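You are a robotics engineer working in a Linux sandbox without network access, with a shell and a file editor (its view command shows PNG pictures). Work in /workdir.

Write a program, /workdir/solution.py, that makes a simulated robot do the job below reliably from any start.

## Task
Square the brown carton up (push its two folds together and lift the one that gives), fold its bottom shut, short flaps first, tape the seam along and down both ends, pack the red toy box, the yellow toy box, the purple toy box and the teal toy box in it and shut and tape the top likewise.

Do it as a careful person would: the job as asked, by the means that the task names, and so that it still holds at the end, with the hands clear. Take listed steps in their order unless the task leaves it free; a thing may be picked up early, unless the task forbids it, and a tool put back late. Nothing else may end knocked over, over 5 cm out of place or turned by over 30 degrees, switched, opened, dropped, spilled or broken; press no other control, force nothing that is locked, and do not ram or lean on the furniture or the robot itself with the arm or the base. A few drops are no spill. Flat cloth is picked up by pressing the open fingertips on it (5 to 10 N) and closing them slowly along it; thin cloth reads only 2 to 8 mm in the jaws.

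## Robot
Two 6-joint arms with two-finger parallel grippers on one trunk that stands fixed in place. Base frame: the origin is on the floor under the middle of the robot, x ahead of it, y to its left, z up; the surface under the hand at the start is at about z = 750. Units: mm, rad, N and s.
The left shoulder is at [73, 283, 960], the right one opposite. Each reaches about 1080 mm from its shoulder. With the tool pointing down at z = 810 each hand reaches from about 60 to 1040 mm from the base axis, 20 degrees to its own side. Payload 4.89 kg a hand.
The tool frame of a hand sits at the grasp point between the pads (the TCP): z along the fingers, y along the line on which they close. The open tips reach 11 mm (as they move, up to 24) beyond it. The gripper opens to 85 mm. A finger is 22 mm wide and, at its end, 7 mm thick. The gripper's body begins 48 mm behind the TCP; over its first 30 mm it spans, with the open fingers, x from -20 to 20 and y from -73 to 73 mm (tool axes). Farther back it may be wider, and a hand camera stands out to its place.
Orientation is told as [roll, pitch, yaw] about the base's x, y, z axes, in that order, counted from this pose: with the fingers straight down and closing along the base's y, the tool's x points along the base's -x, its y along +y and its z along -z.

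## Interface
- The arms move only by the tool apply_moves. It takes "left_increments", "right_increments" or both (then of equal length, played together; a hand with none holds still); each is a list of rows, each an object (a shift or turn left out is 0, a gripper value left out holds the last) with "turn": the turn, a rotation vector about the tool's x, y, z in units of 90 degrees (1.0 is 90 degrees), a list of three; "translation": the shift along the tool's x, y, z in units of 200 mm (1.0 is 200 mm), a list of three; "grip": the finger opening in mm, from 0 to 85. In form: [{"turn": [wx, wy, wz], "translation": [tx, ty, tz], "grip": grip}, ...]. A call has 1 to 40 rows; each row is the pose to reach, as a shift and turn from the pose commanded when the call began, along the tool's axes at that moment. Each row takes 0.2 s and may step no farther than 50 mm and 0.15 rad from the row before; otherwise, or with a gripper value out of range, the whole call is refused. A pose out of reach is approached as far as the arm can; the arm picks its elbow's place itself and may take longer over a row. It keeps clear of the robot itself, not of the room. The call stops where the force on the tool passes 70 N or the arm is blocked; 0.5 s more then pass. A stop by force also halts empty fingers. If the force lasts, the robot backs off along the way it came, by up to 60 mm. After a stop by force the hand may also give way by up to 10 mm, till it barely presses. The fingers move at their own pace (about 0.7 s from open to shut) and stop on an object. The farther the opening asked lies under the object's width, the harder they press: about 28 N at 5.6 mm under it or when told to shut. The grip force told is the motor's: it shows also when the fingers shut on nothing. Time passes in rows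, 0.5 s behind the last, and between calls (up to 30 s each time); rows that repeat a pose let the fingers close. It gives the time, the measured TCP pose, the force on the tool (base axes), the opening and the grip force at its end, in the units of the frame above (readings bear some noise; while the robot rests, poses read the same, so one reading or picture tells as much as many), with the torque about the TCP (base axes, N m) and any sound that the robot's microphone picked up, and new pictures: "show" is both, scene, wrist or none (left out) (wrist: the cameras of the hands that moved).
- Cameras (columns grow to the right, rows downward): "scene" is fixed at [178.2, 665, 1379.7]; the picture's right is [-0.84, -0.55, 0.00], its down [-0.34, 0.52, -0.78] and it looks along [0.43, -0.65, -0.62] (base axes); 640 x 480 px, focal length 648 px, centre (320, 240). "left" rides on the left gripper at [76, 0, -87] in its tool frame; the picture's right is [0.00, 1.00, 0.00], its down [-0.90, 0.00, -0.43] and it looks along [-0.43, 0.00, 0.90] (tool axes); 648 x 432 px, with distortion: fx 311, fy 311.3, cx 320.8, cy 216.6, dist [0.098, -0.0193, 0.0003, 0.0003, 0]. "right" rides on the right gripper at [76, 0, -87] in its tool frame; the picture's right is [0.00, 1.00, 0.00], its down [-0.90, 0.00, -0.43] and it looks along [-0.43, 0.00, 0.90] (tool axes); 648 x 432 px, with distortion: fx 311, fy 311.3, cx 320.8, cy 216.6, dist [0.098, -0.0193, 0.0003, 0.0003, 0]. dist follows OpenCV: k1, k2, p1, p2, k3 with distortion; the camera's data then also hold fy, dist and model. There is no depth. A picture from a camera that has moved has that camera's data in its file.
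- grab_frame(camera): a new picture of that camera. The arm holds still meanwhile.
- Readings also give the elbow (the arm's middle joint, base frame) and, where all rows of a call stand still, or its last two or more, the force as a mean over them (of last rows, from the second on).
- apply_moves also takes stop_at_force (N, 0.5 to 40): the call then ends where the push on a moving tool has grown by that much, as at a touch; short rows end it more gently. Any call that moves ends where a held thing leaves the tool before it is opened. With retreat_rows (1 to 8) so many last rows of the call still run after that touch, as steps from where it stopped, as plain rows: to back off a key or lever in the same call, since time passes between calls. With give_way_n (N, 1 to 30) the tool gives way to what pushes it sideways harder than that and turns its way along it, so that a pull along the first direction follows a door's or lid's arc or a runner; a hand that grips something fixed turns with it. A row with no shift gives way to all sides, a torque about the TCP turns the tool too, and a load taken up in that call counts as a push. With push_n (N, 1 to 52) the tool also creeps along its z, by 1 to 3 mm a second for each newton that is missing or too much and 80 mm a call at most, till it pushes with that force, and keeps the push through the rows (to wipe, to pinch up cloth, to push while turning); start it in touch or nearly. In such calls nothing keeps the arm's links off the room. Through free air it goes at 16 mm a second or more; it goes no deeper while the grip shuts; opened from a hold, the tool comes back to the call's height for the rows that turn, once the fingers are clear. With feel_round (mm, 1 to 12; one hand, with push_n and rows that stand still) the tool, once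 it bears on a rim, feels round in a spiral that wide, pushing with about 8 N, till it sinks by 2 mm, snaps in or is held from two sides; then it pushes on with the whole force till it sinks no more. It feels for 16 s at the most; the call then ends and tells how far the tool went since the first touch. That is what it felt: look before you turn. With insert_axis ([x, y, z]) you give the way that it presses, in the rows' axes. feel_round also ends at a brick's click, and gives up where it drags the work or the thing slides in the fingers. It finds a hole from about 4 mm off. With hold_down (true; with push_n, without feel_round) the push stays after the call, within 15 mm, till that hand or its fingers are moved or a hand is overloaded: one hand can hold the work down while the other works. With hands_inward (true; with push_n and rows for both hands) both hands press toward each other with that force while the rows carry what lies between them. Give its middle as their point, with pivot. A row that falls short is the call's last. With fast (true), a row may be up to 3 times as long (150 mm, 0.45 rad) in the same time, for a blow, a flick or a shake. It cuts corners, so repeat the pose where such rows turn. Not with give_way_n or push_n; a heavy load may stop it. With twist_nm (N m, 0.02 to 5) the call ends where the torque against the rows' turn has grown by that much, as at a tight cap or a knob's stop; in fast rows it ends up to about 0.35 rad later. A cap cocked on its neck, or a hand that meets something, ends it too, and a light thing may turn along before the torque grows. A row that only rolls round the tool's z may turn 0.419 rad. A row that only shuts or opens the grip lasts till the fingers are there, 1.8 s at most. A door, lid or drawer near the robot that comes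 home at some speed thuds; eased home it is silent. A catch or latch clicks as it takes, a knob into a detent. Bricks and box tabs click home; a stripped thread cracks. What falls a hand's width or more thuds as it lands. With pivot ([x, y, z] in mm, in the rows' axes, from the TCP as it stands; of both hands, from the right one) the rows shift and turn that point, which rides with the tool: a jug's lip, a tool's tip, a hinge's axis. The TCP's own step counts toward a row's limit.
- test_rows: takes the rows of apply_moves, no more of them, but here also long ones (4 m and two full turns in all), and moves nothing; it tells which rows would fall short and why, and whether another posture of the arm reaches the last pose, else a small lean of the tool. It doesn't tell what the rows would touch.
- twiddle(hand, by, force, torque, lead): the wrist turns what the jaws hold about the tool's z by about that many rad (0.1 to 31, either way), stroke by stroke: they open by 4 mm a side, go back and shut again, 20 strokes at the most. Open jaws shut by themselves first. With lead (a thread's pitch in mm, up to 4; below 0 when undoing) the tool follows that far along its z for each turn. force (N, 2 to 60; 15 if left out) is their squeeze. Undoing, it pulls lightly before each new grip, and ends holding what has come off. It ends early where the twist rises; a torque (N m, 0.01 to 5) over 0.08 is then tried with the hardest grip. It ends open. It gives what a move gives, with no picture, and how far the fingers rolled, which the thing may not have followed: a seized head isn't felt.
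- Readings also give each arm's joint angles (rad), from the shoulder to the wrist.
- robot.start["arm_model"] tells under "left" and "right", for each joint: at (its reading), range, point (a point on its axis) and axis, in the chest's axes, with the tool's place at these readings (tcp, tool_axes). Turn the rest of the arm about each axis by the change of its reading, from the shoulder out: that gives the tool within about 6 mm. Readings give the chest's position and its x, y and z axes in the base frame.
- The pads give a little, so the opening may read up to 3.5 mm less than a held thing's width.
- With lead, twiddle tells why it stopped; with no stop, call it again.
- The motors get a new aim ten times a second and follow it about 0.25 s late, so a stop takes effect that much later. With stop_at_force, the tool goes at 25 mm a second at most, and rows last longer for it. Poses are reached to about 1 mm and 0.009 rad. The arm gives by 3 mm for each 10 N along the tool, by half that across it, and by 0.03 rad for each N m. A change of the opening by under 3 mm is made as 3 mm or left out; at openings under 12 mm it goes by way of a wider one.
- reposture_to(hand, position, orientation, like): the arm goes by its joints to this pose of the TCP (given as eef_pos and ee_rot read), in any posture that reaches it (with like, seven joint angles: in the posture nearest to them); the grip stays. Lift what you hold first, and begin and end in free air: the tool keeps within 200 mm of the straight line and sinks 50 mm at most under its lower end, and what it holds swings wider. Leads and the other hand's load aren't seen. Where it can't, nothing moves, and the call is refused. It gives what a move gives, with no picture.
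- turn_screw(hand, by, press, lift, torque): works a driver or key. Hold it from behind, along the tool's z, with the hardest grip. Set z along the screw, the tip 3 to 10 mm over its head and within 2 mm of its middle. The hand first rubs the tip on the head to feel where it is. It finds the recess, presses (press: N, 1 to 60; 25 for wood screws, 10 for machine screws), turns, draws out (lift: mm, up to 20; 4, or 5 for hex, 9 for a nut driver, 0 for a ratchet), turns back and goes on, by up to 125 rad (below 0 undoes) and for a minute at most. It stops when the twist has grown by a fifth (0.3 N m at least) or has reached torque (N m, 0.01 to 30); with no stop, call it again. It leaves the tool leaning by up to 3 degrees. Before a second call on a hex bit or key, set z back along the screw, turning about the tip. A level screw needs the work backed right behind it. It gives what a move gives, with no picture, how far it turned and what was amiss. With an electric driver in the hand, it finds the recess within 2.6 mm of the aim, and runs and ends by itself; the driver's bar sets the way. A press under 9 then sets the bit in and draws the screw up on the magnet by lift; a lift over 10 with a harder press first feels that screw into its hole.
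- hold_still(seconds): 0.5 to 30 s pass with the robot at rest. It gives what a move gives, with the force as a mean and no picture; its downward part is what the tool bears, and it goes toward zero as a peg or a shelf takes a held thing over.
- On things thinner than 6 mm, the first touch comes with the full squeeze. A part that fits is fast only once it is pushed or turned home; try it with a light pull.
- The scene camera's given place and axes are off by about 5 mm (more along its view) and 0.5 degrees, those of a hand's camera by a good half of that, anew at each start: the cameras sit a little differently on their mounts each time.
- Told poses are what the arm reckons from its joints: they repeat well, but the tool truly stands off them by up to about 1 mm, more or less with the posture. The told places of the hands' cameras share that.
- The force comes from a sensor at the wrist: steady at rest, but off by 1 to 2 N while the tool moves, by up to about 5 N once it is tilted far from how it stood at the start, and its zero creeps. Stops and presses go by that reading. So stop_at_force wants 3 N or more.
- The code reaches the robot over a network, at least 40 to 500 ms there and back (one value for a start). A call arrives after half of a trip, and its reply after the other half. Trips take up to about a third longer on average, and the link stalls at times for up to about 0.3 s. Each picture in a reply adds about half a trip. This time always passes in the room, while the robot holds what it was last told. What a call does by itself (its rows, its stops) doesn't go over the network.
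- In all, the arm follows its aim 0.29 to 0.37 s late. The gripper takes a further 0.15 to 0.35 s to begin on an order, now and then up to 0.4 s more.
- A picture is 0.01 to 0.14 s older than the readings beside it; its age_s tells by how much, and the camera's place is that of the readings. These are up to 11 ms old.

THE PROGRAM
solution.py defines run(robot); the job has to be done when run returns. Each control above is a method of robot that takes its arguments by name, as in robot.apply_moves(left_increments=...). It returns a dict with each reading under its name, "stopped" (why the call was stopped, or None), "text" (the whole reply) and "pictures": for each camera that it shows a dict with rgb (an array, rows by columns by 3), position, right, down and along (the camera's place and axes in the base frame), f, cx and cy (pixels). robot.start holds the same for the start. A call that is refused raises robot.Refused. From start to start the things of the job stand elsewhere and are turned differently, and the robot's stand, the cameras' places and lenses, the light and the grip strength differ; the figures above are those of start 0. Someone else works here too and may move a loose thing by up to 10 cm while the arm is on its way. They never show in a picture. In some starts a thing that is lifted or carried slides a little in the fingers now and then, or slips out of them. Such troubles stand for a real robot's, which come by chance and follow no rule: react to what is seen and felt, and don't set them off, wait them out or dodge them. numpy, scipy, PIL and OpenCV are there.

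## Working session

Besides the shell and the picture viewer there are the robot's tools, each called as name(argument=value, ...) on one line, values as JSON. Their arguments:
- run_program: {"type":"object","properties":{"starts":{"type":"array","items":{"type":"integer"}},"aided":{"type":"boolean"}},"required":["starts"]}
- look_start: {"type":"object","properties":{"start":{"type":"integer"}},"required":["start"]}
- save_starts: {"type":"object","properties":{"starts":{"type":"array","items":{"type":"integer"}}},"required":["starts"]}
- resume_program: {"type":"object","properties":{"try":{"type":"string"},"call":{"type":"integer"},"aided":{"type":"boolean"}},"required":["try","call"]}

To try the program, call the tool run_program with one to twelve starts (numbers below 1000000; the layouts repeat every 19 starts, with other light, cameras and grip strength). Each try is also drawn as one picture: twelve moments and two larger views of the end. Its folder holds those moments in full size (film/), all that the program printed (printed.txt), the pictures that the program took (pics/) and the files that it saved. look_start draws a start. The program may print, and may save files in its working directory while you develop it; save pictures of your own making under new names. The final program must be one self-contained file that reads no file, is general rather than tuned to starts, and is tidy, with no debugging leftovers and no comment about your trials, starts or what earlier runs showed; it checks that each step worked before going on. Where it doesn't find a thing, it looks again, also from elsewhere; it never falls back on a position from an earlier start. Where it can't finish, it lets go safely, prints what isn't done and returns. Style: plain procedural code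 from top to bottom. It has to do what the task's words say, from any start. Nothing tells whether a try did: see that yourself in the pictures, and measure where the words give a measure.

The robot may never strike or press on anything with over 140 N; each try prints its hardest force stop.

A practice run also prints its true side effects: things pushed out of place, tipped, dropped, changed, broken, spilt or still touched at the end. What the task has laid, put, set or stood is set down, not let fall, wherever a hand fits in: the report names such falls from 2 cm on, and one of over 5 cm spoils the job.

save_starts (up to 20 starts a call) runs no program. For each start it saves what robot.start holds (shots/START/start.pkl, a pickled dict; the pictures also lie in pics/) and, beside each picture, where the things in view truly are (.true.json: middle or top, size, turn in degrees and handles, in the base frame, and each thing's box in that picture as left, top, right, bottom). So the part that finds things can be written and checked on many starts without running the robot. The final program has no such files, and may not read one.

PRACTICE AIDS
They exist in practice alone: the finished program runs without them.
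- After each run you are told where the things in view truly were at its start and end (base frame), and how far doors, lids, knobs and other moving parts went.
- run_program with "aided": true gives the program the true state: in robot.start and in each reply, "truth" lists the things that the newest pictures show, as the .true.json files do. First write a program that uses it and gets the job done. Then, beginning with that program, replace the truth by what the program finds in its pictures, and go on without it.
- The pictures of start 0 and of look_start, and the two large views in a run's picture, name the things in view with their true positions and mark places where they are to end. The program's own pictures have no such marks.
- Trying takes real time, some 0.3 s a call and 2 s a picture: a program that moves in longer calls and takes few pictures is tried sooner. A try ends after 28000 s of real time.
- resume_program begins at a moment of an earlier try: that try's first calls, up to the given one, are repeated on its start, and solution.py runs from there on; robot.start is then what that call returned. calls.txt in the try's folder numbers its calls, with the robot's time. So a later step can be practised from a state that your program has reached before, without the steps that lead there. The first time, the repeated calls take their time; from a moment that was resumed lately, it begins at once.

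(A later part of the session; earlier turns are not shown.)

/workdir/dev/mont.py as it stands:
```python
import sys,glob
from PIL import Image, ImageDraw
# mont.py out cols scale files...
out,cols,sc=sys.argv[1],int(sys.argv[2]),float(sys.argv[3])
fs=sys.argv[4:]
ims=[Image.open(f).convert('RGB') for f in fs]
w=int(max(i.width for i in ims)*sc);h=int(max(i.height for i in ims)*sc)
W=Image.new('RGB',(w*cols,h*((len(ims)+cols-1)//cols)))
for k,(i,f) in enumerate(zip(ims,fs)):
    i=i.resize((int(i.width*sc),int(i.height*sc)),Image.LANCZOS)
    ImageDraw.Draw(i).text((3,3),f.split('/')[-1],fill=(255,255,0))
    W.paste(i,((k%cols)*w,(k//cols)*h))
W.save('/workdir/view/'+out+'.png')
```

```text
truly, at the end (base frame, mm): brown carton middle [558.0, -363.0, 802.0], turned -132.0 degrees; brown carton right top flap middle [452.0, -367.0, 849.0], turned to 89.7 degrees (shut 90.0, open 0.0); brown carton right wall middle [426.0, -395.0, 802.0], turned to 90.1 degrees (shut 90.0, open 0.0); brown carton front top flap middle [529.0, -338.0, 853.0], turned to 90.0 degrees (shut 90.0, open 0.0); brown carton back top flap middle [472.0, -286.0, 853.0], turned to 89.9 degrees (shut 90.0, open 0.0); red tape gun middle [581.0, -621.0, 779.0], turned 10.0 degrees
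truly, parts that move: brown carton back top flap turns from 90 (shut) to 0 (open) degrees: 0 at the start, -0.3 to 90.3 on the way, 89.9 at the end; brown carton right top flap turns from 90 (shut) to 0 (open) degrees: -0 at the start, -0 to 89.9 on the way, 89.7 at the end; brown carton back wall turns from 90 (shut) to 0 (open) degrees: 178 at the start, 45 to 178 on the way, 89.9 at the end; brown carton right wall turns from 90 (shut) to 0 (open) degrees: 2 at the start, 2 to 135 on the way, 90.1 at the end; brown carton front top flap turns from 90 (shut) to 0 (open) degrees: 0 at the start, -0.4 to 90.3 on the way, 90 at the end; brown carton left top flap turns from 90 (shut) to 0 (open) degrees: 0 at the start, 0 to 89.9 on the way, 89.7 at the end; brown carton left wall turns from 90 (shut) to 0 (open) degrees: 2 at the start, 2 to 135 on the way, 90.1 at the end; brown carton back bottom flap turns from 90 (shut) to 0 (open) degrees: 0 at the start, 0 to 90.3 on the way, 90 at the end
Done: find the things on the table
Done: square the carton up
Done: stand it bottom up
Done: fold its bottom shut
Done: tape its bottom
Done: put the tape gun back
Done: turn the carton over
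Done: pack the red toy box
Done: pack the yellow toy box
Done: pack the purple toy box
Done: pack the teal toy box
Done: fold its top shut
Done: tape its top
Done: put the tape gun back

start 56: the program ran to its end; ended at 1576 s after 632 calls; force stops 0; side effects: none; picture: runs/078_start56/film.png
truly, at the start (base frame, mm): brown carton middle [446.0, -108.0, 752.0], turned -101.0 degrees; red toy box middle [481.0, 73.0, 770.0], turned -25.0 degrees; brown carton inside top [402.0, -99.0, 828.0], turned -101.0 degrees; yellow toy box middle [333.0, 246.0, 770.0], turned 55.0 degrees; purple toy box middle [636.0, 169.0, 770.0], turned 30.0 degrees; teal toy box middle [519.0, 245.0, 770.0], turned -30.0 degrees; brown carton left top flap middle [536.0, -89.0, 758.0], turned to 0.0 degrees (shut 90.0, open 0.0); brown carton front top flap middle [533.0, -125.0, 752.0], turned to 0.0 degrees (shut 90.0, open 0.0); brown carton left wall middle [453.0, -73.0, 758.0], turned to 2.0 degrees (shut 90.0, open 0.0); leaflet middle [771.0, -185.0, 883.0], turned -90.0 degrees; brown carton back top flap middle [504.0, -272.0, 761.0], turned to 0.0 degrees (shut 90.0, open 0.0); brown carton left bottom flap middle [369.0, -57.0, 758.0], turned to 0.0 degrees (shut 90.0, open 0.0); brown carton back wall middle [417.0, -255.0, 761.0], turned to 178.0 degrees (shut 90.0, open 0.0); brown carton front bottom flap middle [359.0, -91.0, 752.0], turned to 0.0 degrees (shut 90.0, open 0.0); brown carton right wall middle [410.0, -289.0, 754.0], turned to 2.0 degrees (shut 90.0, open 0.0); brown carton back bottom flap middle [330.0, -238.0, 761.0], turned to 0.0 degrees (shut 90.0, open 0.0)
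truly, at the end (base frame, mm): brown carton middle [518.0, -217.0, 802.0], turned -120.0 degrees; red tape gun middle [483.0, -515.0, 779.0], turned 10.0 degrees; brown carton right top flap middle [414.0, -241.0, 849.0], turned to 89.7 degrees (shut 90.0, open 0.0); brown carton right wall middle [395.0, -274.0, 802.0], turned to 89.5 degrees (shut 90.0, open 0.0)
truly, parts that move: brown carton left top flap turns from 90 (shut) to 0 (open) degrees: 0 at the start, 0 to 89.7 on the way, 89.7 at the end; brown carton front top flap turns from 90 (shut) to 0 (open) degrees: 0 at the start, 0 to 90.2 on the way, 90 at the end; brown carton left wall turns from 90 (shut) to 0 (open) degrees: 2 at the start, 2 to 135 on the way, 89.5 at the end; brown carton back top flap turns from 90 (shut) to 0 (open) degrees: 0 at the start, 0 to 90.3 on the way, 90 at the end; brown carton left bottom flap turns from 90 (shut) to 0 (open) degrees: 0 at the start, 0 to 91.2 on the way, 89.7 at the end; brown carton back wall turns from 90 (shut) to 0 (open) degrees: 178 at the start, 45 to 178 on the way, 90.5 at the end; brown carton front bottom flap turns from 90 (shut) to 0 (open) degrees: 0 at the start, 0 to 90.3 on the way, 90 at the end; brown carton right wall turns from 90 (shut) to 0 (open) degrees: 2 at the start, 2 to 135 on the way, 89.5 at the end
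Done: find the things on the table
Done: square the carton up
Done: stand it bottom up
Done: fold its bottom shut
Done: tape its bottom
Done: put the tape gun back
Done: turn the carton over
Done: pack the red toy box
Done: pack the yellow toy box
Done: pack the purple toy box
Trouble: the teal toy box has been moved
Done: pack the teal toy box
Done: fold its top shut
Done: tape its top
Done: put the tape gun back

start 57: the program ran to its end; ended at 1311 s after 585 calls; force stops 0; side effects: none; picture: runs/078_start57/film.png
truly, at the start (base frame, mm): brown carton middle [521.0, -210.0, 752.0], turned -95.0 degrees; red toy box middle [406.0, 64.0, 770.0], turned 171.0 degrees; brown carton inside top [477.0, -206.0, 828.0], turned -95.0 degrees; yellow toy box middle [465.0, 261.0, 770.0], turned -133.0 degrees; purple toy box middle [653.0, 79.0, 770.0], turned 80.0 degrees; teal toy box middle [538.0, 65.0, 770.0], turned 9.0 degrees; brown carton left wall middle [525.0, -175.0, 758.0], turned to 2.0 degrees (shut 90.0, open 0.0); brown carton left bottom flap middle [440.0, -167.0, 758.0], turned to 0.0 degrees (shut 90.0, open 0.0); brown carton left top flap middle [609.0, -183.0, 758.0], turned to 0.0 degrees (shut 90.0, open 0.0); brown carton front bottom flap middle [433.0, -202.0, 752.0], turned to 0.0 degrees (shut 90.0, open 0.0); brown carton front top flap middle [610.0, -218.0, 752.0], turned to 0.0 degrees (shut 90.0, open 0.0); brown carton back wall middle [507.0, -359.0, 761.0], turned to 178.0 degrees (shut 90.0, open 0.0); brown carton back bottom flap middle [419.0, -351.0, 761.0], turned to 0.0 degrees (shut 90.0, open 0.0); brown carton back top flap middle [596.0, -368.0, 761.0], turned to 0.0 degrees (shut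 90.0, open 0.0); leaflet middle [856.0, -169.0, 883.0], turned -85.0 degrees
truly, at the end (base frame, mm): brown carton middle [580.0, -334.0, 802.0], turned -129.0 degrees; brown carton right top flap middle [474.0, -342.0, 849.0], turned to 89.7 degrees (shut 90.0, open 0.0); brown carton right wall middle [449.0, -371.0, 802.0], turned to 90.3 degrees (shut 90.0, open 0.0); red tape gun middle [532.0, -570.0, 779.0], turned 8.0 degrees; brown carton front top flap middle [550.0, -310.0, 853.0], turned to 90.0 degrees (shut 90.0, open 0.0); brown carton back top flap middle [491.0, -260.0, 853.0], turned to 90.0 degrees (shut 90.0, open 0.0)
truly, parts that move: brown carton left wall turns from 90 (shut) to 0 (open) degrees: 2 at the start, 2 to 135 on the way, 90.3 at the end; brown carton left bottom flap turns from 90 (shut) to 0 (open) degrees: 0 at the start, 0 to 90.2 on the way, 89.7 at the end; brown carton left top flap turns from 90 (shut) to 0 (open) degrees: 0 at the start, 0 to 89.7 on the way, 89.7 at the end; brown carton front bottom flap turns from 90 (shut) to 0 (open) degrees: 0 at the start, 0 to 90.3 on the way, 90 at the end; brown carton front top flap turns from 90 (shut) to 0 (open) degrees: 0 at the start, -0.6 to 90.1 on the way, 90 at the end; brown carton back wall turns from 90 (shut) to 0 (open) degrees: 178 at the start, 45 to 178 on the way, 89.7 at the end; brown carton back bottom flap turns from 90 (shut) to 0 (open) degrees: 0 at the start, 0 to 90.3 on the way, 89.9 at the end; brown carton back top flap turns from 90 (shut) to 0 (open) degrees: 0 at the start, 0 to 90 on the way, 90 at the end
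Done: find the things on the table
Done: square the carton up
Done: stand it bottom up
Done: fold its bottom shut
Done: tape its bottom
Done: put the tape gun back
Done: turn the carton over
Done: pack the red toy box
Done: pack the yellow toy box
Done: pack the purple toy box
Done: pack the teal toy box
Done: fold its top shut
Done: tape its top
Done: put the tape gun back

start 58: the program ran to its end; ended at 1758 s after 749 calls; force stops 0; side effects: none; picture: runs/078_start58/film.png
truly, at the start (base frame, mm): red toy box middle [440.0, 224.0, 770.0], turned -95.0 degrees; brown carton inside top [442.0, -160.0, 828.0], turned -90.0 degrees; yellow toy box middle [604.0, 19.0, 770.0], turned 106.0 degrees; purple toy box middle [596.0, 206.0, 770.0], turned 90.0 degrees; teal toy box middle [382.0, 90.0, 770.0], turned 116.0 degrees; brown carton left wall middle [487.0, -125.0, 758.0], turned to 2.0 degrees (shut 90.0, open 0.0); brown carton left top flap middle [572.0, -125.0, 758.0], turned to 0.0 degrees (shut 90.0, open 0.0); brown carton front top flap middle [576.0, -160.0, 752.0], turned to 0.0 degrees (shut 90.0, open 0.0); brown carton back wall middle [487.0, -310.0, 761.0], turned to 178.0 degrees (shut 90.0, open 0.0); brown carton back top flap middle [576.0, -310.0, 761.0], turned to 0.0 degrees (shut 90.0, open 0.0); brown carton left bottom flap middle [402.0, -125.0, 758.0], turned to 0.0 degrees (shut 90.0, open 0.0); brown carton front bottom flap middle [398.0, -160.0, 752.0], turned to 0.0 degrees (shut 90.0, open 0.0); brown carton right wall middle [487.0, -345.0, 754.0], turned to 2.0 degrees (shut 90.0, open 0.0); brown carton right top flap middle [572.0, -345.0, 754.0], turned to -0.0 degrees (shut 90.0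, open 0.0); brown carton back bottom flap middle [398.0, -310.0, 761.0], turned to 0.0 degrees (shut 90.0, open 0.0); leaflet middle [821.0, -235.0, 883.0], turned -90.0 degrees
truly, at the end (base frame, mm): brown carton middle [557.0, -274.0, 802.0], turned -121.0 degrees; red tape gun middle [523.0, -571.0, 779.0], turned 10.0 degrees; brown carton right top flap middle [453.0, -296.0, 849.0], turned to 89.7 degrees (shut 90.0, open 0.0); brown carton right wall middle [433.0, -329.0, 802.0], turned to 90.4 degrees (shut 90.0, open 0.0)
truly, parts that move: brown carton left wall turns from 90 (shut) to 0 (open) degrees: 2 at the start, 2 to 135 on the way, 90.4 at the end; brown carton left top flap turns from 90 (shut) to 0 (open) degrees: 0 at the start, 0 to 90 on the way, 89.7 at the end; brown carton front top flap turns from 90 (shut) to 0 (open) degrees: 0 at the start, -0.1 to 90.3 on the way, 90 at the end; brown carton back wall turns from 90 (shut) to 0 (open) degrees: 178 at the start, 45 to 178 on the way, 89.6 at the end; brown carton back top flap turns from 90 (shut) to 0 (open) degrees: 0 at the start, 0 to 90.3 on the way, 90 at the end; brown carton left bottom flap turns from 90 (shut) to 0 (open) degrees: 0 at the start, 0 to 90.5 on the way, 89.7 at the end; brown carton front bottom flap turns from 90 (shut) to 0 (open) degrees: 0 at the start, 0 to 90.3 on the way, 90 at the end; brown carton right wall turns from 90 (shut) to 0 (open) degrees: 2 at the start, 2 to 135 on the way, 90.4 at the end
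Done: find the things on the table
Done: square the carton up
Done: stand it bottom up
Done: fold its bottom shut
Trouble: the tape gun slipped out of the fingers
Done: tape its bottom
Trouble: the tape gun has been moved
Trouble: the tape gun has been moved
Done: put the tape gun back
Done: turn the carton over
Done: pack the red toy box
Trouble: the yellow toy box slipped out of the fingers
Done: pack the yellow toy box
Done: pack the purple toy box
Done: pack the teal toy box
Done: fold its top shut
Done: tape its top
Done: put the tape gun back

start 59: the program ran to its end; ended at 1421 s after 645 calls; force stops 0; side effects: none; picture: runs/078_start59/film.png
truly, at the start (base frame, mm): brown carton middle [465.0, -271.0, 752.0], turned -82.0 degrees; red toy box middle [378.0, -39.0, 770.0], turned -92.0 degrees; brown carton inside top [421.0, -277.0, 828.0], turned -82.0 degrees; yellow toy box middle [462.0, 96.0, 770.0], turned 48.0 degrees; purple toy box middle [540.0, -29.0, 770.0], turned 79.0 degrees; teal toy box middle [649.0, 79.0, 770.0], turned 26.0 degrees; brown carton back top flap middle [574.0, -407.0, 761.0], turned to 0.0 degrees (shut 90.0, open 0.0); leaflet middle [811.0, -278.0, 883.0], turned -88.0 degrees; brown carton back wall middle [486.0, -420.0, 761.0], turned to 178.0 degrees (shut 90.0, open 0.0); brown carton front top flap middle [553.0, -259.0, 752.0], turned to 0.0 degrees (shut 90.0, open 0.0); brown carton left top flap middle [544.0, -225.0, 758.0], turned to 0.0 degrees (shut 90.0, open 0.0); brown carton left wall middle [460.0, -236.0, 758.0], turned to 2.0 degrees (shut 90.0, open 0.0); brown carton back bottom flap middle [398.0, -432.0, 761.0], turned to 0.0 degrees (shut 90.0, open 0.0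); brown carton front bottom flap middle [377.0, -284.0, 752.0], turned to 0.0 degrees (shut 90.0, open 0.0); red tape gun middle [516.0, -671.0, 779.0], turned 10.0 degrees; brown carton left bottom flap middle [376.0, -248.0, 758.0], turned to 0.0 degrees (shut 90.0, open 0.0)
truly, at the end (base frame, mm): brown carton middle [534.0, -405.0, 802.0], turned -132.0 degrees; brown carton right top flap middle [428.0, -409.0, 849.0], turned to 89.7 degrees (shut 90.0, open 0.0); brown carton right wall middle [403.0, -437.0, 802.0], turned to 90.1 degrees (shut 90.0, open 0.0); brown carton front top flap middle [506.0, -380.0, 853.0], turned to 90.0 degrees (shut 90.0, open 0.0); brown carton back top flap middle [449.0, -328.0, 853.0], turned to 90.0 degrees (shut 90.0, open 0.0); red tape gun middle [526.0, -672.0, 779.0], turned 10.0 degrees; brown carton back wall middle [420.0, -302.0, 802.0], turned to 89.9 degrees (shut 90.0, open 0.0); brown carton left top flap middle [527.0, -299.0, 849.0], turned to 89.7 degrees (shut 90.0, open 0.0)
truly, parts that move: brown carton back top flap turns from 90 (shut) to 0 (open) degrees: 0 at the start, -0.1 to 90.3 on the way, 90 at the end; brown carton back wall turns from 90 (shut) to 0 (open) degrees: 178 at the start, 45 to 178 on the way, 89.9 at the end; brown carton front top flap turns from 90 (shut) to 0 (open) degrees: 0 at the start, -0.2 to 90.3 on the way, 90 at the end; brown carton left top flap turns from 90 (shut) to 0 (open) degrees: 0 at the start, 0 to 90 on the way, 89.7 at the end; brown carton left wall turns from 90 (shut) to 0 (open) degrees: 2 at the start, 2 to 135 on the way, 90.1 at the end; brown carton back bottom flap turns from 90 (shut) to 0 (open) degrees: 0 at the start, 0 to 90.3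 on the way, 90 at the end; brown carton front bottom flap turns from 90 (shut) to 0 (open) degrees: 0 at the start, 0 to 90.3 on the way, 89.9 at the end; brown carton left bottom flap turns from 90 (shut) to 0 (open) degrees: 0 at the start, 0 to 91.3 on the way, 89.7 at the end
Done: find the things on the table
Done: square the carton up
Done: stand it bottom up
Done: fold its bottom shut
Trouble: the tape gun slipped out of the fingers
Done: tape its bottom
Done: put the tape gun back
Done: turn the carton over
Done: pack the red toy box
Done: pack the yellow toy box
Trouble: the purple toy box has been moved
Done: pack the purple toy box
Done: pack the teal toy box
Done: fold its top shut
Done: tape its top
Done: put the tape gun back

start 60: the program ran to its end; ended at 1789 s after 794 calls; force stops 1, the hardest at 70 N; side effects: none; picture: runs/078_start60/film.png
truly, at the start (base frame, mm): brown carton middle [775.0, -152.0, 752.0], turned -75.0 degrees; red toy box middle [541.0, 104.0, 770.0], turned -135.0 degrees; brown carton inside top [732.0, -164.0, 828.0], turned -75.0 degrees; yellow toy box middle [677.0, 7.0, 770.0], turned -73.0 degrees; purple toy box middle [452.0, 15.0, 770.0], turned -52.0 degrees; teal toy box middle [504.0, 224.0, 770.0], turned -70.0 degrees; brown carton back bottom flap middle [729.0, -320.0, 761.0], turned to 0.0 degrees (shut 90.0, open 0.0); brown carton front bottom flap middle [689.0, -176.0, 752.0], turned to 0.0 degrees (shut 90.0, open 0.0); brown carton left bottom flap middle [684.0, -141.0, 758.0], turned to 0.0 degrees (shut 90.0, open 0.0); brown carton back wall middle [814.0, -297.0, 761.0], turned to 178.0 degrees (shut 90.0, open 0.0); leaflet middle [926.0, 88.0, 883.0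], turned -56.0 degrees; brown carton left wall middle [765.0, -118.0, 758.0], turned to 2.0 degrees (shut 90.0, open 0.0); brown carton back top flap middle [900.0, -273.0, 761.0], turned to 0.0 degrees (shut 90.0, open 0.0)
truly, at the end (base frame, mm): brown carton middle [729.0, -95.0, 802.0], turned -44.0 degrees
truly, parts that move: brown carton back bottom flap turns from 90 (shut) to 0 (open) degrees: 0 at the start, 0 to 90.3 on the way, 90 at the end; brown carton front bottom flap turns from 90 (shut) to 0 (open) degrees: 0 at the start, 0 to 90.3 on the way, 90 at the end; brown carton left bottom flap turns from 90 (shut) to 0 (open) degrees: 0 at the start, 0 to 91.1 on the way, 89.7 at the end; brown carton back wall turns from 90 (shut) to 0 (open) degrees: 178 at the start, 45 to 178 on the way, 89.7 at the end; brown carton left wall turns from 90 (shut) to 0 (open) degrees: 2 at the start, 2 to 135 on the way, 90.3 at the end; brown carton back top flap turns from 90 (shut) to 0 (open) degrees: 0 at the start, -0.1 to 90.3 on the way, 89.7 at the end; brown carton left top flap turns from 90 (shut) to 0 (open) degrees: 0 at the start, 0 to 90 on the way, 89.9 at the end; brown carton front top flap turns from 90 (shut) to 0 (open) degrees: 0 at the start, -0.3 to 90.3 on the way, 90.2 at the end
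Done: find the things on the table
Done: square the carton up
Done: stand it bottom up
Done: fold its bottom shut
Done: tape its bottom
Done: put the tape gun back
Done: turn the carton over
Done: pack the red toy box
Trouble: an arm met something
Done: pack the yellow toy box
Trouble: an arm met something
Done: pack the purple toy box
Trouble: the teal toy box slipped out of the fingers
Done: pack the teal toy box
Done: fold its top shut
Trouble: the tape gun slipped out of the fingers
Done: tape its top
Trouble: the right arm does not reach its way
Trouble: the right arm does not reach its way
Trouble: the right arm does not reach its way
Trouble: the right arm does not reach its way
Trouble: the right arm does not reach its way
Trouble: the right arm does not reach its way
Not done: put the tape gun back

start 61: the program ran to its end; ended at 1378 s after 597 calls; force stops 0; side effects: none; picture: runs/078_start61/film.png
truly, at the start (base frame, mm): red toy box middle [310.0, 65.0, 770.0], turned -116.0 degrees; brown carton inside top [339.0, -177.0, 828.0], turned -57.0 degrees; yellow toy box middle [419.0, 76.0, 770.0], turned 177.0 degrees; purple toy box middle [533.0, 90.0, 770.0], turned 84.0 degrees; teal toy box middle [342.0, 206.0, 770.0], turned 155.0 degrees; leaflet middle [739.0, -170.0, 883.0], turned -93.0 degrees; brown carton back top flap middle [532.0, -230.0, 761.0], turned to 0.0 degrees (shut 90.0, open 0.0); brown carton back wall middle [458.0, -278.0, 761.0], turned to 178.0 degrees (shut 90.0, open 0.0); brown carton front top flap middle [451.0, -104.0, 752.0], turned to 0.0 degrees (shut 90.0, open 0.0); brown carton left top flap middle [429.0, -77.0, 758.0], turned to 0.0 degrees (shut 90.0, open 0.0); brown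 carton back bottom flap middle [383.0, -327.0, 761.0], turned to 0.0 degrees (shut 90.0, open 0.0); brown carton left wall middle [357.0, -123.0, 758.0], turned to 2.0 degrees (shut 90.0, open 0.0); brown carton front bottom flap middle [302.0, -201.0, 752.0], turned to 0.0 degrees (shut 90.0, open 0.0); brown carton left bottom flap middle [286.0, -169.0, 758.0], turned to 0.0 degrees (shut 90.0, open 0.0); red tape gun middle [416.0, -521.0, 779.0], turned 10.0 degrees
truly, at the end (base frame, mm): brown carton middle [505.0, -296.0, 802.0], turned -121.0 degrees; red tape gun middle [432.0, -517.0, 779.0], turned 11.0 degrees; brown carton right top flap middle [400.0, -319.0, 849.0], turned to 89.7 degrees (shut 90.0, open 0.0); brown carton right wall middle [380.0, -352.0, 802.0], turned to 89.4 degrees (shut 90.0, open 0.0); brown carton front top flap middle [472.0, -276.0, 853.0], turned to 90.0 degrees (shut 90.0, open 0.0); brown carton back top flap middle [405.0, -237.0, 853.0], turned to 90.0 degrees (shut 90.0, open 0.0)
truly, parts that move: brown carton back top flap turns from 90 (shut) to 0 (open) degrees: 0 at the start, 0 to 90.3 on the way, 90 at the end; brown carton back wall turns from 90 (shut) to 0 (open) degrees: 178 at the start, 45 to 178 on the way, 90.6 at the end; brown carton front top flap turns from 90 (shut) to 0 (open) degrees: 0 at the start, 0 to 90.3 on the way, 90 at the end; brown carton left top flap turns from 90 (shut) to 0 (open) degrees: 0 at the start, 0 to 90 on the way, 89.7 at the end; brown carton back bottom flap turns from 90 (shut) to 0 (open) degrees: 0 at the start, -0.1 to 90.3 on the way, 89.9 at the end; brown carton left wall turns from 90 (shut) to 0 (open) degrees: 2 at the start, 2 to 135 on the way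, 89.4 at the end; brown carton front bottom flap turns from 90 (shut) to 0 (open) degrees: 0 at the start, 0 to 90.3 on the way, 89.9 at the end; brown carton left bottom flap turns from 90 (shut) to 0 (open) degrees: 0 at the start, 0 to 91.3 on the way, 89.7 at the end
Done: find the things on the table
Done: square the carton up
Done: stand it bottom up
Done: fold its bottom shut
Done: tape its bottom
Done: put the tape gun back
Done: turn the carton over
Done: pack the red toy box
Done: pack the yellow toy box
Done: pack the purple toy box
Done: pack the teal toy box
Done: fold its top shut
Done: tape its top
Done: put the tape gun back

start 62: the program ran to its end; ended at 1494 s after 610 calls; force stops 0; side effects: none; picture: runs/078_start62/film.png
truly, at the start (base frame, mm): brown carton middle [444.0, -149.0, 752.0], turned -71.0 degrees; red toy box middle [330.0, 66.0, 770.0], turned -94.0 degrees; brown carton inside top [401.0, -163.0, 828.0], turned -71.0 degrees; yellow toy box middle [444.0, 250.0, 770.0], turned 33.0 degrees; purple toy box middle [617.0, 23.0, 770.0], turned -65.0 degrees; teal toy box middle [486.0, 86.0, 770.0], turned 90.0 degrees; leaflet middle [738.0, -251.0, 883.0], turned -89.0 degrees; brown carton back top flap middle [576.0, -263.0, 761.0], turned to 0.0 degrees (shut 90.0, open 0.0); brown carton back wall middle [491.0, -291.0, 761.0], turned to 178.0 degrees (shut 90.0, open 0.0); brown carton front top flap middle [528.0, -121.0, 752.0], turned to 0.0 degrees (shut 90.0, open 0.0); brown carton left top flap middle [513.0, -89.0, 758.0], turned to 0.0 degrees (shut 90.0, open 0.0); brown carton left wall middle [432.0, -116.0, 758.0], turned to 2.0 degrees (shut 90.0, open 0.0); brown carton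 right top flap middle [583.0, -297.0, 754.0], turned to -0.0 degrees (shut 90.0, open 0.0); brown carton right wall middle [503.0, -325.0, 754.0], turned to 2.0 degrees (shut 90.0, open 0.0); brown carton back bottom flap middle [407.0, -320.0, 761.0], turned to 0.0 degrees (shut 90.0, open 0.0); brown carton front bottom flap middle [359.0, -177.0, 752.0], turned to 0.0 degrees (shut 90.0, open 0.0)
truly, at the end (base frame, mm): brown carton middle [536.0, -266.0, 802.0], turned -121.0 degrees; red tape gun middle [429.0, -566.0, 779.0], turned 10.0 degrees; brown carton right top flap middle [432.0, -290.0, 849.0], turned to 89.7 degrees (shut 90.0, open 0.0); brown carton right wall middle [412.0, -323.0, 802.0], turned to 89.5 degrees (shut 90.0, open 0.0)
truly, parts that move: brown carton back top flap turns from 90 (shut) to 0 (open) degrees: 0 at the start, 0 to 90.3 on the way, 90 at the end; brown carton back wall turns from 90 (shut) to 0 (open) degrees: 178 at the start, 45 to 178 on the way, 90.5 at the end; brown carton front top flap turns from 90 (shut) to 0 (open) degrees: 0 at the start, 0 to 90.3 on the way, 90 at the end; brown carton left top flap turns from 90 (shut) to 0 (open) degrees: 0 at the start, 0 to 90 on the way, 89.7 at the end; brown carton left wall turns from 90 (shut) to 0 (open) degrees: 2 at the start, 2 to 135 on the way, 89.5 at the end; brown carton right top flap turns from 90 (shut) to 0 (open) degrees: -0 at the start, -0 to 90 on the way, 89.7 at the end; brown carton right wall turns from 90 (shut) to 0 (open) degrees: 2 at the start, 2 to 135 on the way, 89.5 at the end; brown carton back bottom flap turns from 90 (shut) to 0 (open) degrees: 0 at the start, -0.4 to 90.3 on the way, 90 at the end
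Done: find the things on the table
Done: square the carton up
Done: stand it bottom up
Done: fold its bottom shut
Done: tape its bottom
Done: put the tape gun back
Done: turn the carton over
Done: pack the red toy box
Done: pack the yellow toy box
Done: pack the purple toy box
Done: pack the teal toy box
Done: fold its top shut
Done: tape its top
Done: put the tape gun back

start 63: the program ran to its end; ended at 1164 s after 569 calls; force stops 0; side effects: none; picture: runs/078_start63/film.png
truly, at the start (base frame, mm): brown carton middle [510.0, -54.0, 752.0], turned -92.0 degrees; red toy box middle [322.0, 28.0, 770.0], turned 135.0 degrees; brown carton inside top [466.0, -53.0, 828.0], turned -92.0 degrees; yellow toy box middle [376.0, 206.0, 770.0], turned 180.0 degrees; purple toy box middle [678.0, 137.0, 770.0], turned -10.0 degrees; teal toy box middle [519.0, 148.0, 770.0], turned 70.0 degrees; brown carton back wall middle [505.0, -204.0, 761.0], turned to 178.0 degrees (shut 90.0, open 0.0); brown carton back top flap middle [594.0, -208.0, 761.0], turned to 0.0 degrees (shut 90.0, open 0.0); brown carton front top flap middle [599.0, -58.0, 752.0], turned to 0.0 degrees (shut 90.0, open 0.0); brown carton left wall middle [512.0, -19.0, 758.0], turned to 2.0 degrees (shut 90.0, open 0.0); brown carton left top flap middle [596.0, -23.0, 758.0], turned to 0.0 degrees (shut 90.0, open 0.0); brown carton right wall middle [503.0, -240.0, 754.0], turned to 2.0 degrees (shut 90.0, open 0.0); brown carton right top flap middle [588.0, -242.0, 754.0], turned to -0.0 degrees (shut 90.0, open 0.0); leaflet middle [774.0, -198.0, 883.0], turned -84.0 degrees; brown carton back bottom flap middle [416.0, -201.0, 761.0], turned to 0.0 degrees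 (shut 90.0, open 0.0); brown carton front bottom flap middle [422.0, -51.0, 752.0], turned to 0.0 degrees (shut 90.0, open 0.0)
truly, at the end (base frame, mm): brown carton middle [576.0, -173.0, 802.0], turned -121.0 degrees; red tape gun middle [479.0, -566.0, 779.0], turned 10.0 degrees
truly, parts that move: brown carton back wall turns from 90 (shut) to 0 (open) degrees: 178 at the start, 45 to 178 on the way, 90.5 at the end; brown carton back top flap turns from 90 (shut) to 0 (open) degrees: 0 at the start, 0 to 90.3 on the way, 90 at the end; brown carton front top flap turns from 90 (shut) to 0 (open) degrees: 0 at the start, -0.4 to 90.3 on the way, 90 at the end; brown carton left wall turns from 90 (shut) to 0 (open) degrees: 2 at the start, 2 to 135 on the way, 89.5 at the end; brown carton left top flap turns from 90 (shut) to 0 (open) degrees: 0 at the start, 0 to 89.7 on the way, 89.7 at the end; brown carton right wall turns from 90 (shut) to 0 (open) degrees: 2 at the start, 2 to 135 on the way, 89.5 at the end; brown carton right top flap turns from 90 (shut) to 0 (open) degrees: -0 at the start, -0 to 90 on the way, 89.7 at the end; brown carton back bottom flap turns from 90 (shut) to 0 (open) degrees: 0 at the start, -0.3 to 90.3 on the way, 90 at the end
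Done: find the things on the table
Done: square the carton up
Done: stand it bottom up
Done: fold its bottom shut
Done: tape its bottom
Done: put the tape gun back
Done: turn the carton over
Done: pack the red toy box
Done: pack the yellow toy box
Done: pack the purple toy box
Done: pack the teal toy box
Done: fold its top shut
Done: tape its top
Done: put the tape gun back
```

```bash
cd /workdir; f=runs/078_start60/log.txt; for L in $(grep -n "an arm met" $f | cut -d: -f1); do sed -n "$((L-9)),$((L+3))p" $f | cut -c1-200; echo ...; done; L=$(grep -n "gun slipped" $f | head -1 | cut -d: -f1); sed -n "$((L-8)),$((L+22))p" $f | cut -c1-180
```

```text
==== #323 t752 cpu56 pack the red toy box
#324 t756 lookout | L 392,170,1155 F-0,-0,-0 w85 | R 392,-400,1154 F-1,-0,-0 w85
#329 t764 look at carton | L 760,15,1002 F0,-1,-0 w85 | R 507,-286,1002 F-2,-0,-2 w85
      carton 0 0.97/727
      here 10
      best 15 [ 673.9 -169.7  803. ] -130
#333 t771 look down | L 658,6,1070 F-0,-0,-0 w85 | R 320,-581,1118 e3/0.5 F-0,0,0 w85
      found yellow 0.94 680,10,107 
#336 t780 over toy | L 699,15,895 F-1,0,2 w72 STOP row 10 (left hand): the force on the tool passed its limit at 70 N (the readings are from after the stop); [sync]
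TROUBLE an arm met something
#337 t781  | R 320,-580,1163 F-0,-0,-0 w85
#338 t782  | L 699,16,940 F-0,-0,-0 w72
#340 t790  | L 321,578,1124 e5/0.3 F0,-1,-0 w72 | R 320,-580,1120 F-0,-1,0 w85
...
      found purple 0.97 452,15,128 
#399 t917 over toy | L 436,3,851 F-0,-0,0 w72
      found purple 0.98 451,14,128 
#402 t922 down | L 436,4,781 F-0,-0,1 w72
#403 t925 shut | L 436,4,781 F-0,-0,1 w51
#404 t926 lift | L 436,4,811 F-0,-0,-1 w51
#405 t930 to carton | L 541,-83,1026 F-1,0,-1 w51
#406 t932 over carton | L 676,-82,1025 F-0,0,-1 w51
#407 t939 in | L 676,-77,885 F-0,-1,1 w51 STOP row 21 (left hand): touch; the commanded pose now lies on the row's line, as far along as the tool got
TROUBLE an arm met something
#408 t940  | R 320,-580,1166 F-0,0,-1 w85
#409 t942  | L 675,-77,931 F-0,-0,-1 w51
#410 t944 other away | R 320,-580,1120 F-0,-0,0 w85
...
#663 t1484 None | R 510,14,973 e2/1.1 F-7,3,-6 w22 TXT heard: snap
      [123, -56, 49] d -0.6 F [ 6.8 -1.4  0.6] w22.0
#664 t1487 off | R 506,16,1089 F-2,-2,-7 w22
#665 t1491 clear | L 820,-58,941 F-1,-0,0 w85
#667 t1498  | L 320,580,1119 F-1,-0,0 w85
#668 t1500 over box | R 614,-87,1169 F-2,-2,-7 w22
#669 t1501 other away | L 320,580,1119 F-1,-0,0 w85
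#671 t1511 over place | R 1002,-474,845 F-1,-1,-2 w0 STOP row 16 (right hand): the held thing left the tool; [sync]
TROUBLE the tape gun slipped out of the fingers
#672 t1512  | R 988,-495,882 F-1,-1,-2 w0
#673 t1514  | L 320,580,1164 F-1,0,0 w85
#675 t1520  | L 320,580,1120 F-1,-0,1 w85 | R 320,-579,1120 F1,-1,-0 w0
#677 t1529 look at carton | L 496,-51,1003 F0,-0,2 w85 | R 780,-324,1002 F-0,-0,0 w85
      carton 4 0.70/318 0.92/484 0.77/378 0.95/500 0.97/504
      lid 90 [90.3 90.3]
      tape 11111111111111111
==== #679 t1529 cpu97 tape its top
#681 t1536 look down | L 320,580,1120 F-1,0,0 w85 | R 864,-473,1036 F-0,-1,-1 w85
      found gun 0.93 1040,-443,79 
#683 t1539 look down | L 319,580,1120 F-1,0,1 w85 | R 902,-442,1036 F-0,-0,-1 w85
      found gun 0.93 1042,-442,78 
#685 t1546 lookout | L 392,170,1155 F-1,0,0 w85 | R 392,-399,1155 F0,-1,-0 w85
#690 t1553 look at carton | L 497,-52,1003 F0,-0,1 w85 | R 780,-324,1002 F0,-1,0 w85
      carton 0 0.97/504
      here 45
#694 t1561 look down | L 319,580,1120 F-1,-0,0 w85 | R 903,-442,1036 F-0,-0,-1 w85
      found gun 0.93 1041,-442,78 
      route 1 room -84 of -86 to tip
#696 t1566 to tip | L 319,580,1120 F-1,-0,0 w85 | R 929,-413,1025 F0,-0,-1 w85 TXT right hand out of reach, approached as far as the arm can: row 15 (row 15: joint 3 at its end (1 
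#697 t1567 to tip | L 319,580,1120 F-1,-0,0 w85 | R 933,-412,1019 F0,-0,-0 w85 TXT right hand out of reach, approached as far as the arm can: row 1 (row 1: joint 3 at its end (1 is
TROUBLE the right arm does not reach its way
```

```bash
cd /workdir; f=runs/078_start60/log.txt; L=$(grep -n "does not reach" $f | head -1 | cut -d: -f1); sed -n "$((L-18)),$((L+18))p" $f | cut -c1-240; grep -m3 "found gun" $f
```

```text
#677 t1529 look at carton | L 496,-51,1003 F0,-0,2 w85 | R 780,-324,1002 F-0,-0,0 w85
      carton 4 0.70/318 0.92/484 0.77/378 0.95/500 0.97/504
      lid 90 [90.3 90.3]
      tape 11111111111111111
==== #679 t1529 cpu97 tape its top
#681 t1536 look down | L 320,580,1120 F-1,0,0 w85 | R 864,-473,1036 F-0,-1,-1 w85
      found gun 0.93 1040,-443,79 
#683 t1539 look down | L 319,580,1120 F-1,0,1 w85 | R 902,-442,1036 F-0,-0,-1 w85
      found gun 0.93 1042,-442,78 
#685 t1546 lookout | L 392,170,1155 F-1,0,0 w85 | R 392,-399,1155 F0,-1,-0 w85
#690 t1553 look at carton | L 497,-52,1003 F0,-0,1 w85 | R 780,-324,1002 F0,-1,0 w85
      carton 0 0.97/504
      here 45
#694 t1561 look down | L 319,580,1120 F-1,-0,0 w85 | R 903,-442,1036 F-0,-0,-1 w85
      found gun 0.93 1041,-442,78 
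      route 1 room -84 of -86 to tip
#696 t1566 to tip | L 319,580,1120 F-1,-0,0 w85 | R 929,-413,1025 F0,-0,-1 w85 TXT right hand out of reach, approached as far as the arm can: row 15 (row 15: joint 3 at its end (1 is at the shoulder); short by 14.0 mm and 0.0 rad)
#697 t1567 to tip | L 319,580,1120 F-1,-0,0 w85 | R 933,-412,1019 F0,-0,-0 w85 TXT right hand out of reach, approached as far as the arm can: row 1 (row 1: joint 3 at its end (1 is at the shoulder); short by 18.0 mm and 0.0 rad)
TROUBLE the right arm does not reach its way
#698 t1570  | L 321,580,1120 F-1,0,0 w85 | R 889,-416,1070 F0,-0,-0 w85
#699 t1571  | R 888,-416,1116 F-0,-1,-1 w85
#700 t1572  | L 320,580,1165 F-1,0,0 w85
#701 t1577  | L 321,580,1121 F-1,0,1 w85 | R 320,-580,1119 F0,-0,-0 w85
#702 t1581 look down | L 320,580,1121 F-1,0,0 w85 | R 904,-442,1037 F-0,-0,-1 w85
      found gun 0.93 1041,-442,78 
#704 t1587 lookout | L 392,170,1153 F-1,0,0 w85 | R 392,-399,1154 F0,-0,-0 w85
      GLANCE
      found gun 0.78 1061,-447,76 
#709 t1595 look at carton | L 496,-52,1000 e3/0.4 F0,0,1 w85 | R 782,-325,1002 F0,-1,0 w85
      carton 0 0.97/501
      here 45
#713 t1602 look down | L 321,580,1120 F-1,0,0 w85 | R 924,-447,1036 F-1,-0,-2 w85
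      found gun 0.93 1041,-442,78 
      route 1 room -84 of -86 to tip
#715 t1607 to tip | L 320,580,1120 F-1,-0,0 w85 | R 927,-413,1030 F-0,-0,0 w85 TXT right hand out of reach, approached as far as the arm can: row 15 (row 15: joint 3 at its end (1 is at the shoulder); short by 18.0 mm and 0.0 rad)
TROUBLE the right arm does not reach its way
#716 t1609  | L 321,580,1120 F-1,0,0 w85 | R 890,-416,1070 F0,-0,-1 w85
      found gun 0.86 1014,-427,55 
      found gun 0.90 1017,-423,55 
      found gun 0.62 1017,-426,55 
```

```bash
cd /workdir; f=runs/078_start60/log.txt; sed -n 1,30p $f | grep found | head -12; grep -n "found\|leaflet" $f | sed -n 1,3p >/dev/null; L=$(grep -n "an arm met" $f | cut -d: -f1 | tail -1); sed -n "$((L+3)),$((L+32))p" $f | cut -c1-130; ls runs/078_start60/pics | grep png | awk -F_ '($1>=326 && $1<=350) || ($1>=388 && $1<=425) || ($1>=680&&$1<=696)' | tr '\n' ' '
```

```text
      found flat 0.97 795,-230,-74 
      found gun 0.86 1014,-427,55 
      found leaflet 1.43 926,85,-55 
      found red 0.97 542,105,44 
      found yellow 0.96 679,7,106 
      found purple 0.98 452,16,127 
      found teal 0.93 506,226,110 
      found teal 0.97 505,225,110 
      found teal 0.98 502,226,110 
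      found purple 0.98 449,13,129 
      found purple 0.97 453,18,128 
#410 t944 other away | R 320,-580,1120 F-0,-0,0 w85
#412 t952 over place | L 434,3,839 F-0,-0,-0 w51
#413 t953 lower | L 435,3,839 F-0,-0,-0 w51
#414 t955 free | L 435,2,802 e4/0.5 F-2,-2,7 w51
      felt 7.6 at 18.2
#425 t972 open | L 435,2,788 e8/0.4 F-0,-0,1 w76
#426 t974 up | L 434,3,901 e2/0.4 F-0,0,-0 w76
#428 t980  | L 319,580,1123 e3/0.3 F-1,-1,-0 w76 | R 320,-580,1120 F-0,-0,-1 w85
#429 t984 lookout | L 392,170,1157 F-1,0,0 w85 | R 393,-400,1156 F-1,-1,-1 w85
#433 t989 look at carton | L 621,87,1004 F0,-1,1 w85 | R 624,-307,1004 F-2,-0,-1 w85
      carton 0 0.96/717
      here 30
#436 t994 look down | L 431,15,1071 F-0,0,-0 w85 | R 320,-580,1120 F-0,-0,-0 w85
      found purple 0.97 454,18,128 
#438 t998 over toy | L 437,6,852 e2/0.2 F-1,-0,1 w72
      found purple 0.98 453,17,128 
#441 t1004 down | L 437,6,781 F-0,-0,0 w72
#442 t1007 shut | L 437,5,781 F-0,-0,1 w51
#443 t1008 lift | L 437,6,811 F-0,-0,-1 w51
#444 t1012 to carton | L 540,-81,1027 F-1,-0,-0 w51
#445 t1014 over carton | L 674,-80,1027 F-0,0,-0 w51
#447 t1022 in | L 675,-75,846 F-0,0,-0 w51
#448 t1024 free | L 675,-75,846 F-1,0,-0 w51
      felt 9.4 at 23.4
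#460 t1042 open | L 675,-75,829 e6/0.4 F-0,-0,0 w62
#461 t1045 out | L 675,-74,982 F-0,-0,-0 w62
#462 t1050 look down | L 667,-108,1040 F-0,0,1 w85 | R 320,-580,1120 F-1,-0,0 w85
      inside 5149
==== #463 t1050 cpu65 pack the purple toy box
#464 t1054 lookout | L 392,170,1156 F-0,-0,0 w85 | R 392,-400,1156 F-1,-0,-0 w85
326_left.png 327_right.png 336_left.png 337_right.png 341_left.png 345_left.png 388_left.png 389_right.png 392_left.png 393_right.png 396_left.png 400_left.png 424_left.png 
```

```bash
cd /workdir; f=runs/078_start60/log.txt; L=$(grep -n "an arm met" $f | cut -d: -f1 | head -1); sed -n "$((L+4)),$((L+16))p" $f | cut -c1-130; grep -n "here \|best \|====" $f | cut -c1-100 | sed -n 1,44p; python3 dev/mont.py a 2 0.7 runs/078_start60/pics/326_left.png runs/078_start60/pics/336_left.png runs/078_start60/pics/388_left.png runs/078_start60/pics/392_left.png
```

```text
#341 t794 lookout | L 393,169,1157 e2/0.4 F-0,0,0 w85 | R 393,-400,1155 F-0,-1,0 w85
#346 t802 look at carton | L 762,14,1002 F0,-0,-0 w85 | R 507,-286,1003 F-2,-1,-2 w85
      carton 0 0.97/725
      here 9
      best 14 [ 674.5 -170.6  803. ] -130
#350 t809 look down | L 661,9,1070 F-0,-0,0 w85 | R 320,-580,1120 F-1,-0,-0 w85
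      found yellow 0.94 680,10,107 
#353 t817 over toy | L 699,16,850 F-0,-0,0 w72
      found yellow 0.98 680,9,107 
#356 t823 down | L 698,17,780 F-0,-0,0 w72
#357 t825 shut | L 698,17,781 F-0,-0,1 w52
#358 t827 lift | L 698,17,810 F-0,-0,-1 w52
#359 t831 to carton | L 554,-106,1026 F-0,0,-0 w52
21:==== #16 t36 cpu4 find the things on the table
24:      here 1
44:==== #44 t111 cpu5 square the carton up
49:      here -72
50:      best 28 [ 694.6 -189.9  828. ] -80
69:==== #72 t177 cpu12 stand it bottom up
75:      here -127
76:      best 27 [ 654.6 -149.9  876. ] 150
106:==== #125 t311 cpu27 fold its bottom shut
113:      here 21
114:      best 26 [ 653.  -144.4  876. ] 149
196:==== #224 t523 cpu36 tape its bottom
199:==== #227 t531 cpu36 put the tape gun back
205:      here -75
206:      best 19 [ 674.6 -189.9  876. ] -70
228:      here 17
229:      best 22 [ 674.8 -189.2  828. ] -70
239:==== #277 t648 cpu53 turn the carton over
243:      here -29
244:      best 11 [ 674.6 -169.9  803. ] -130
270:==== #323 t752 cpu56 pack the red toy box
274:      here 10
275:      best 15 [ 673.9 -169.7  803. ] -130
286:      here 9
287:      best 14 [ 674.5 -170.6  803. ] -130
304:==== #378 t871 cpu60 pack the yellow toy box
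308:      here 8
309:      best 30 [ 674.6 -109.9  803. ] -90
343:      here 30
360:==== #463 t1050 cpu65 pack the purple toy box
364:      here 30
390:      here 30
407:==== #532 t1184 cpu67 pack the teal toy box
414:      here -127
415:      best 13 [ 674.6 -149.9  803. ] 135
445:==== #590 t1323 cpu84 fold its top shut
452:      here 10
453:      best 15 [ 675.2 -149.5  803. ] 136
536:==== #679 t1529 cpu97 tape its top
544:      here 45
562:      here 45
577:      here 45
592:      here 45
607:      here 45
```

View /workdir/view/a.png

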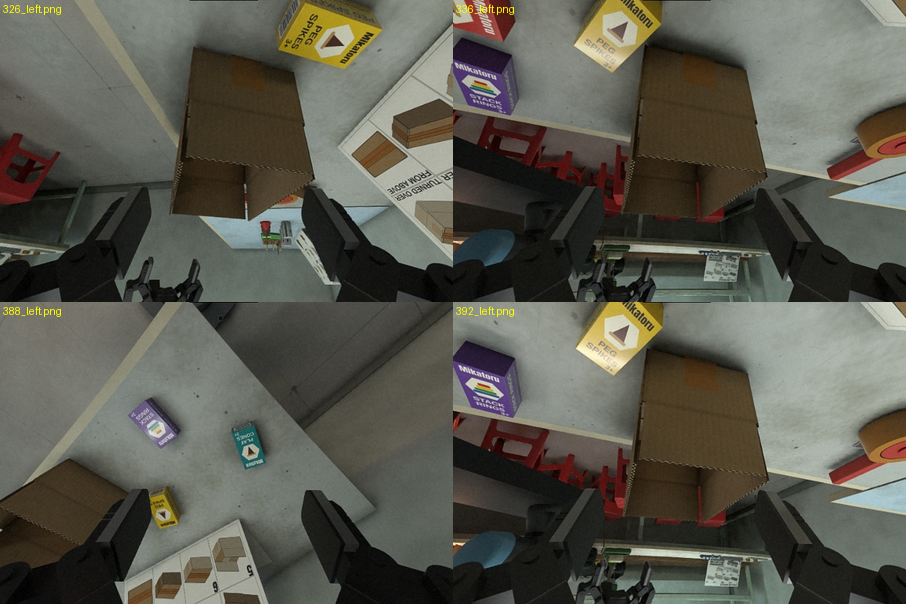

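```bash
cd /workdir; cat dev/dry.py | head -90; for s in 52 58; do f=runs/078_start$s/log.txt; for L in $(grep -n "fingers missed\|gun has been moved" $f | cut -d: -f1); do sed -n "$((L-6)),$((L))p" $f | cut -c1-150; echo ...; done; done
```

```text
# kinematic dry run of all layouts: tightest room per tag
import glob,sys,pickle,time,multiprocessing as mp
exec(''.join(open(f).read() for f in sorted(glob.glob('/workdir/src/[a-h]_*.py'))))
L=pickle.load(open('/workdir/dev/layouts.pkl','rb'))
G={2:(516,-671),3:(1016,-428),5:(466,-521),6:(466,-471),8:(416,-521),9:(416,-521),11:(516,-521),12:(466,-421),14:(566,-671),15:(516,-621),17:(566,-621),18:(466,-521)}
for k,g in G.items(): L[k]['gun']=placed(*g,779,55 if k==3 else 10)
np.set_printoptions(precision=0,suppress=True)
OUT=[]; W={'left':85,'right':85}; T={}; PH=['']
def log(*a):
    if a[0].startswith('      best'): OUT.append('[%s %s@%.0f,%.0f,%s]'%(PH[0],a[0].split()[1],a[1][0],a[1][1],a[2]))
found=audit=true_grasp=keep=check_in_place=lambda *a,**k:None
def move(left=None,right=None,grips=(None,None),step=40,turn=7.5,tag='',**o):
    ways={h:(w if isinstance(w,list) else [w]) for h,w in zip(HANDS,(left,right)) if w is not None}
    if not ways: return
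    things=obstacles()
    if tag in ('lookout','to level','look down','look at carton','over gun','over toy','show','other away','over place') and 'box' in state and state['box'][2,3] in (LYING,STANDING,UPRIGHT): things=things+[(f,h+(0,0,0)) for f,h in obstacles(box=state['box'])[-1:]]
    if tag in ('down','lift','up','free','over folds','in','pop','crease','off','fork','to 104','open','out','left away','drag'): things=things[1:]
    worst=(99,'')
    for row in rows_through(ways,30,7):
        r=room_with(row,things)
        if r<worst[0]: worst=(r,state['why'])
    state.update({h:w[-1] for h,w in ways.items()})
    if worst[0]<(LIM if tag!='fold' else -7) and not (worst[1].startswith('thing') and tag in('down','lift','up','free','lower')): OUT.append('%s/%s:%.0f%s'%(PH[0],tag,*worst))
def feel(hand,start,way,push,reach): move_hand(hand,[start,shifted(start,way*reach/2)],tag='free'); state['heard']='rip'; return reach/2
def roll(box,places,inward,push,depth): move(right=[gun_pose(box,*p) for p in places],tag='roll'); return 0
def opening(h): return 51
def take_hold(name,width,grasp): state['held']={"hand":hand_for(name),"name":name,"width":width,"grasp":grasp,"from":state["places"].pop(name)}
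def grab(c): return {'camera':np.eye(4)}
def coloured(*a): return 0
def find_in(v,n): return 1,T[n]
def find_leaflet(v): return 1,T['leaflet']
def fit(s,m,start,steps): return 1,start
def measured(h): return state[h]
def glance(): look_out(LOOKOUTS[0])
def look_again(*a): state['views']=None; carton_sights()
import os; QUICK=os.environ.get('QUICK')
LIM=float(sys.argv[1])
def job(k):
    OUT.clear(); T.clear(); T.update(L[k]); state.clear(); t0=time.time()
    state.update(heard='',held=None,views=None,loose={'gun',*TOYS},fallen={},mounts={},places={},barred={h:[] for h in HANDS},taped=set(),lids={STANDING:(0,0,0),UPRIGHT:(0,0,0)},left=pose((702,345,1016),TOOL_DOWN),right=pose((590,-281,1086),TOOL_DOWN))
    def ph(p): PH[0]=p
    ph('know'); get_to_know_the_table(); look_again(); ph('sq'); state['angle']=0; b0=facing(state['box']); OUT.append('[sq %.0f]'%least(squaring_room(b0),-99)); square_up()
    if sum(apart(b0,state['box']))>1: OUT.append('DRAG'); look_again(); square_up()
    if QUICK: return '%d '%k+' '.join(OUT)
    state['box']=at_height(facing(state['box']),790)@pose(-10*X); look_again(); state['angle']=30; square_up(); state['box']=at_height(state['box'],LYING)
    def over(): roll_over(); state['box']=rolled(state['box']); look_again()
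    def close(n):
        ph('fold'+n); h=state['box'][2,3]; fold_shut(); state['lids'][h]=(86,43,43); look_again(); ph('tape'+n); tape(); look_again(); state['taped'].add(h); gun_is_back()
    ph('roll1'); over(); close('1'); ph('roll2'); over(); ph('roll3'); over()
    for c in TOYS: ph(c); pack(c); look_down('left',state['box'][:3,3],(180,140,220),0)
    close('2'); travel(resting('left'),resting('right'))
    return '%d (%.0fs): '%(k,time.time()-t0)+' '.join(o for o in OUT if V or o[0]!='[')
V=len(sys.argv)>2 and sys.argv[2]=='v'
ks=[int(a) for a in sys.argv[3:]] or range(19)
with mp.Pool() as p:
    for s in p.imap(job,ks): print(s,flush=True)
#411 t904 over toy | L 606,119,850 F-0,-0,1 w72
      found teal 0.97 617,137,141 
#414 t909 down | L 606,119,780 F-0,-0,0 w72
#415 t912 shut | L 606,119,780 F-1,-0,0 w45
#416 t914 shut | L 606,119,780 F-1,-0,0 w32
#417 t916 missed | L 606,119,780 F-1,-0,0 w64
TROUBLE the fingers missed the teal toy box
...
      here 34
#239 t593 look down | L 320,580,1120 F0,0,0 w85 | R 450,-601,1070 F0,-0,-0 w85
      found gun 0.78 471,-600,75 
      flip 20 [ 519.6 -571.   779. ] 40.18809272395789 [-1. -0. -0.] [ 0.  0. -1.]
#241 t600 over gun | R 423,-712,869 F1,0,0 w55
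      found gun 0.75 474,-591,76 
TROUBLE the tape gun has been moved
...
      here 33
#258 t635 look down | L 320,580,1120 F-0,0,0 w85 | R 450,-601,1070 F-0,-0,-1 w85
      found gun 0.78 470,-601,75 
      flip 20 [ 519.6 -571.   779. ] 40.18809272395789 [-1. -0. -0.] [ 0.  0. -1.]
#260 t642 over gun | R 423,-713,869 F1,0,0 w55
      found gun 0.74 475,-590,76 
TROUBLE the tape gun has been moved
...
```

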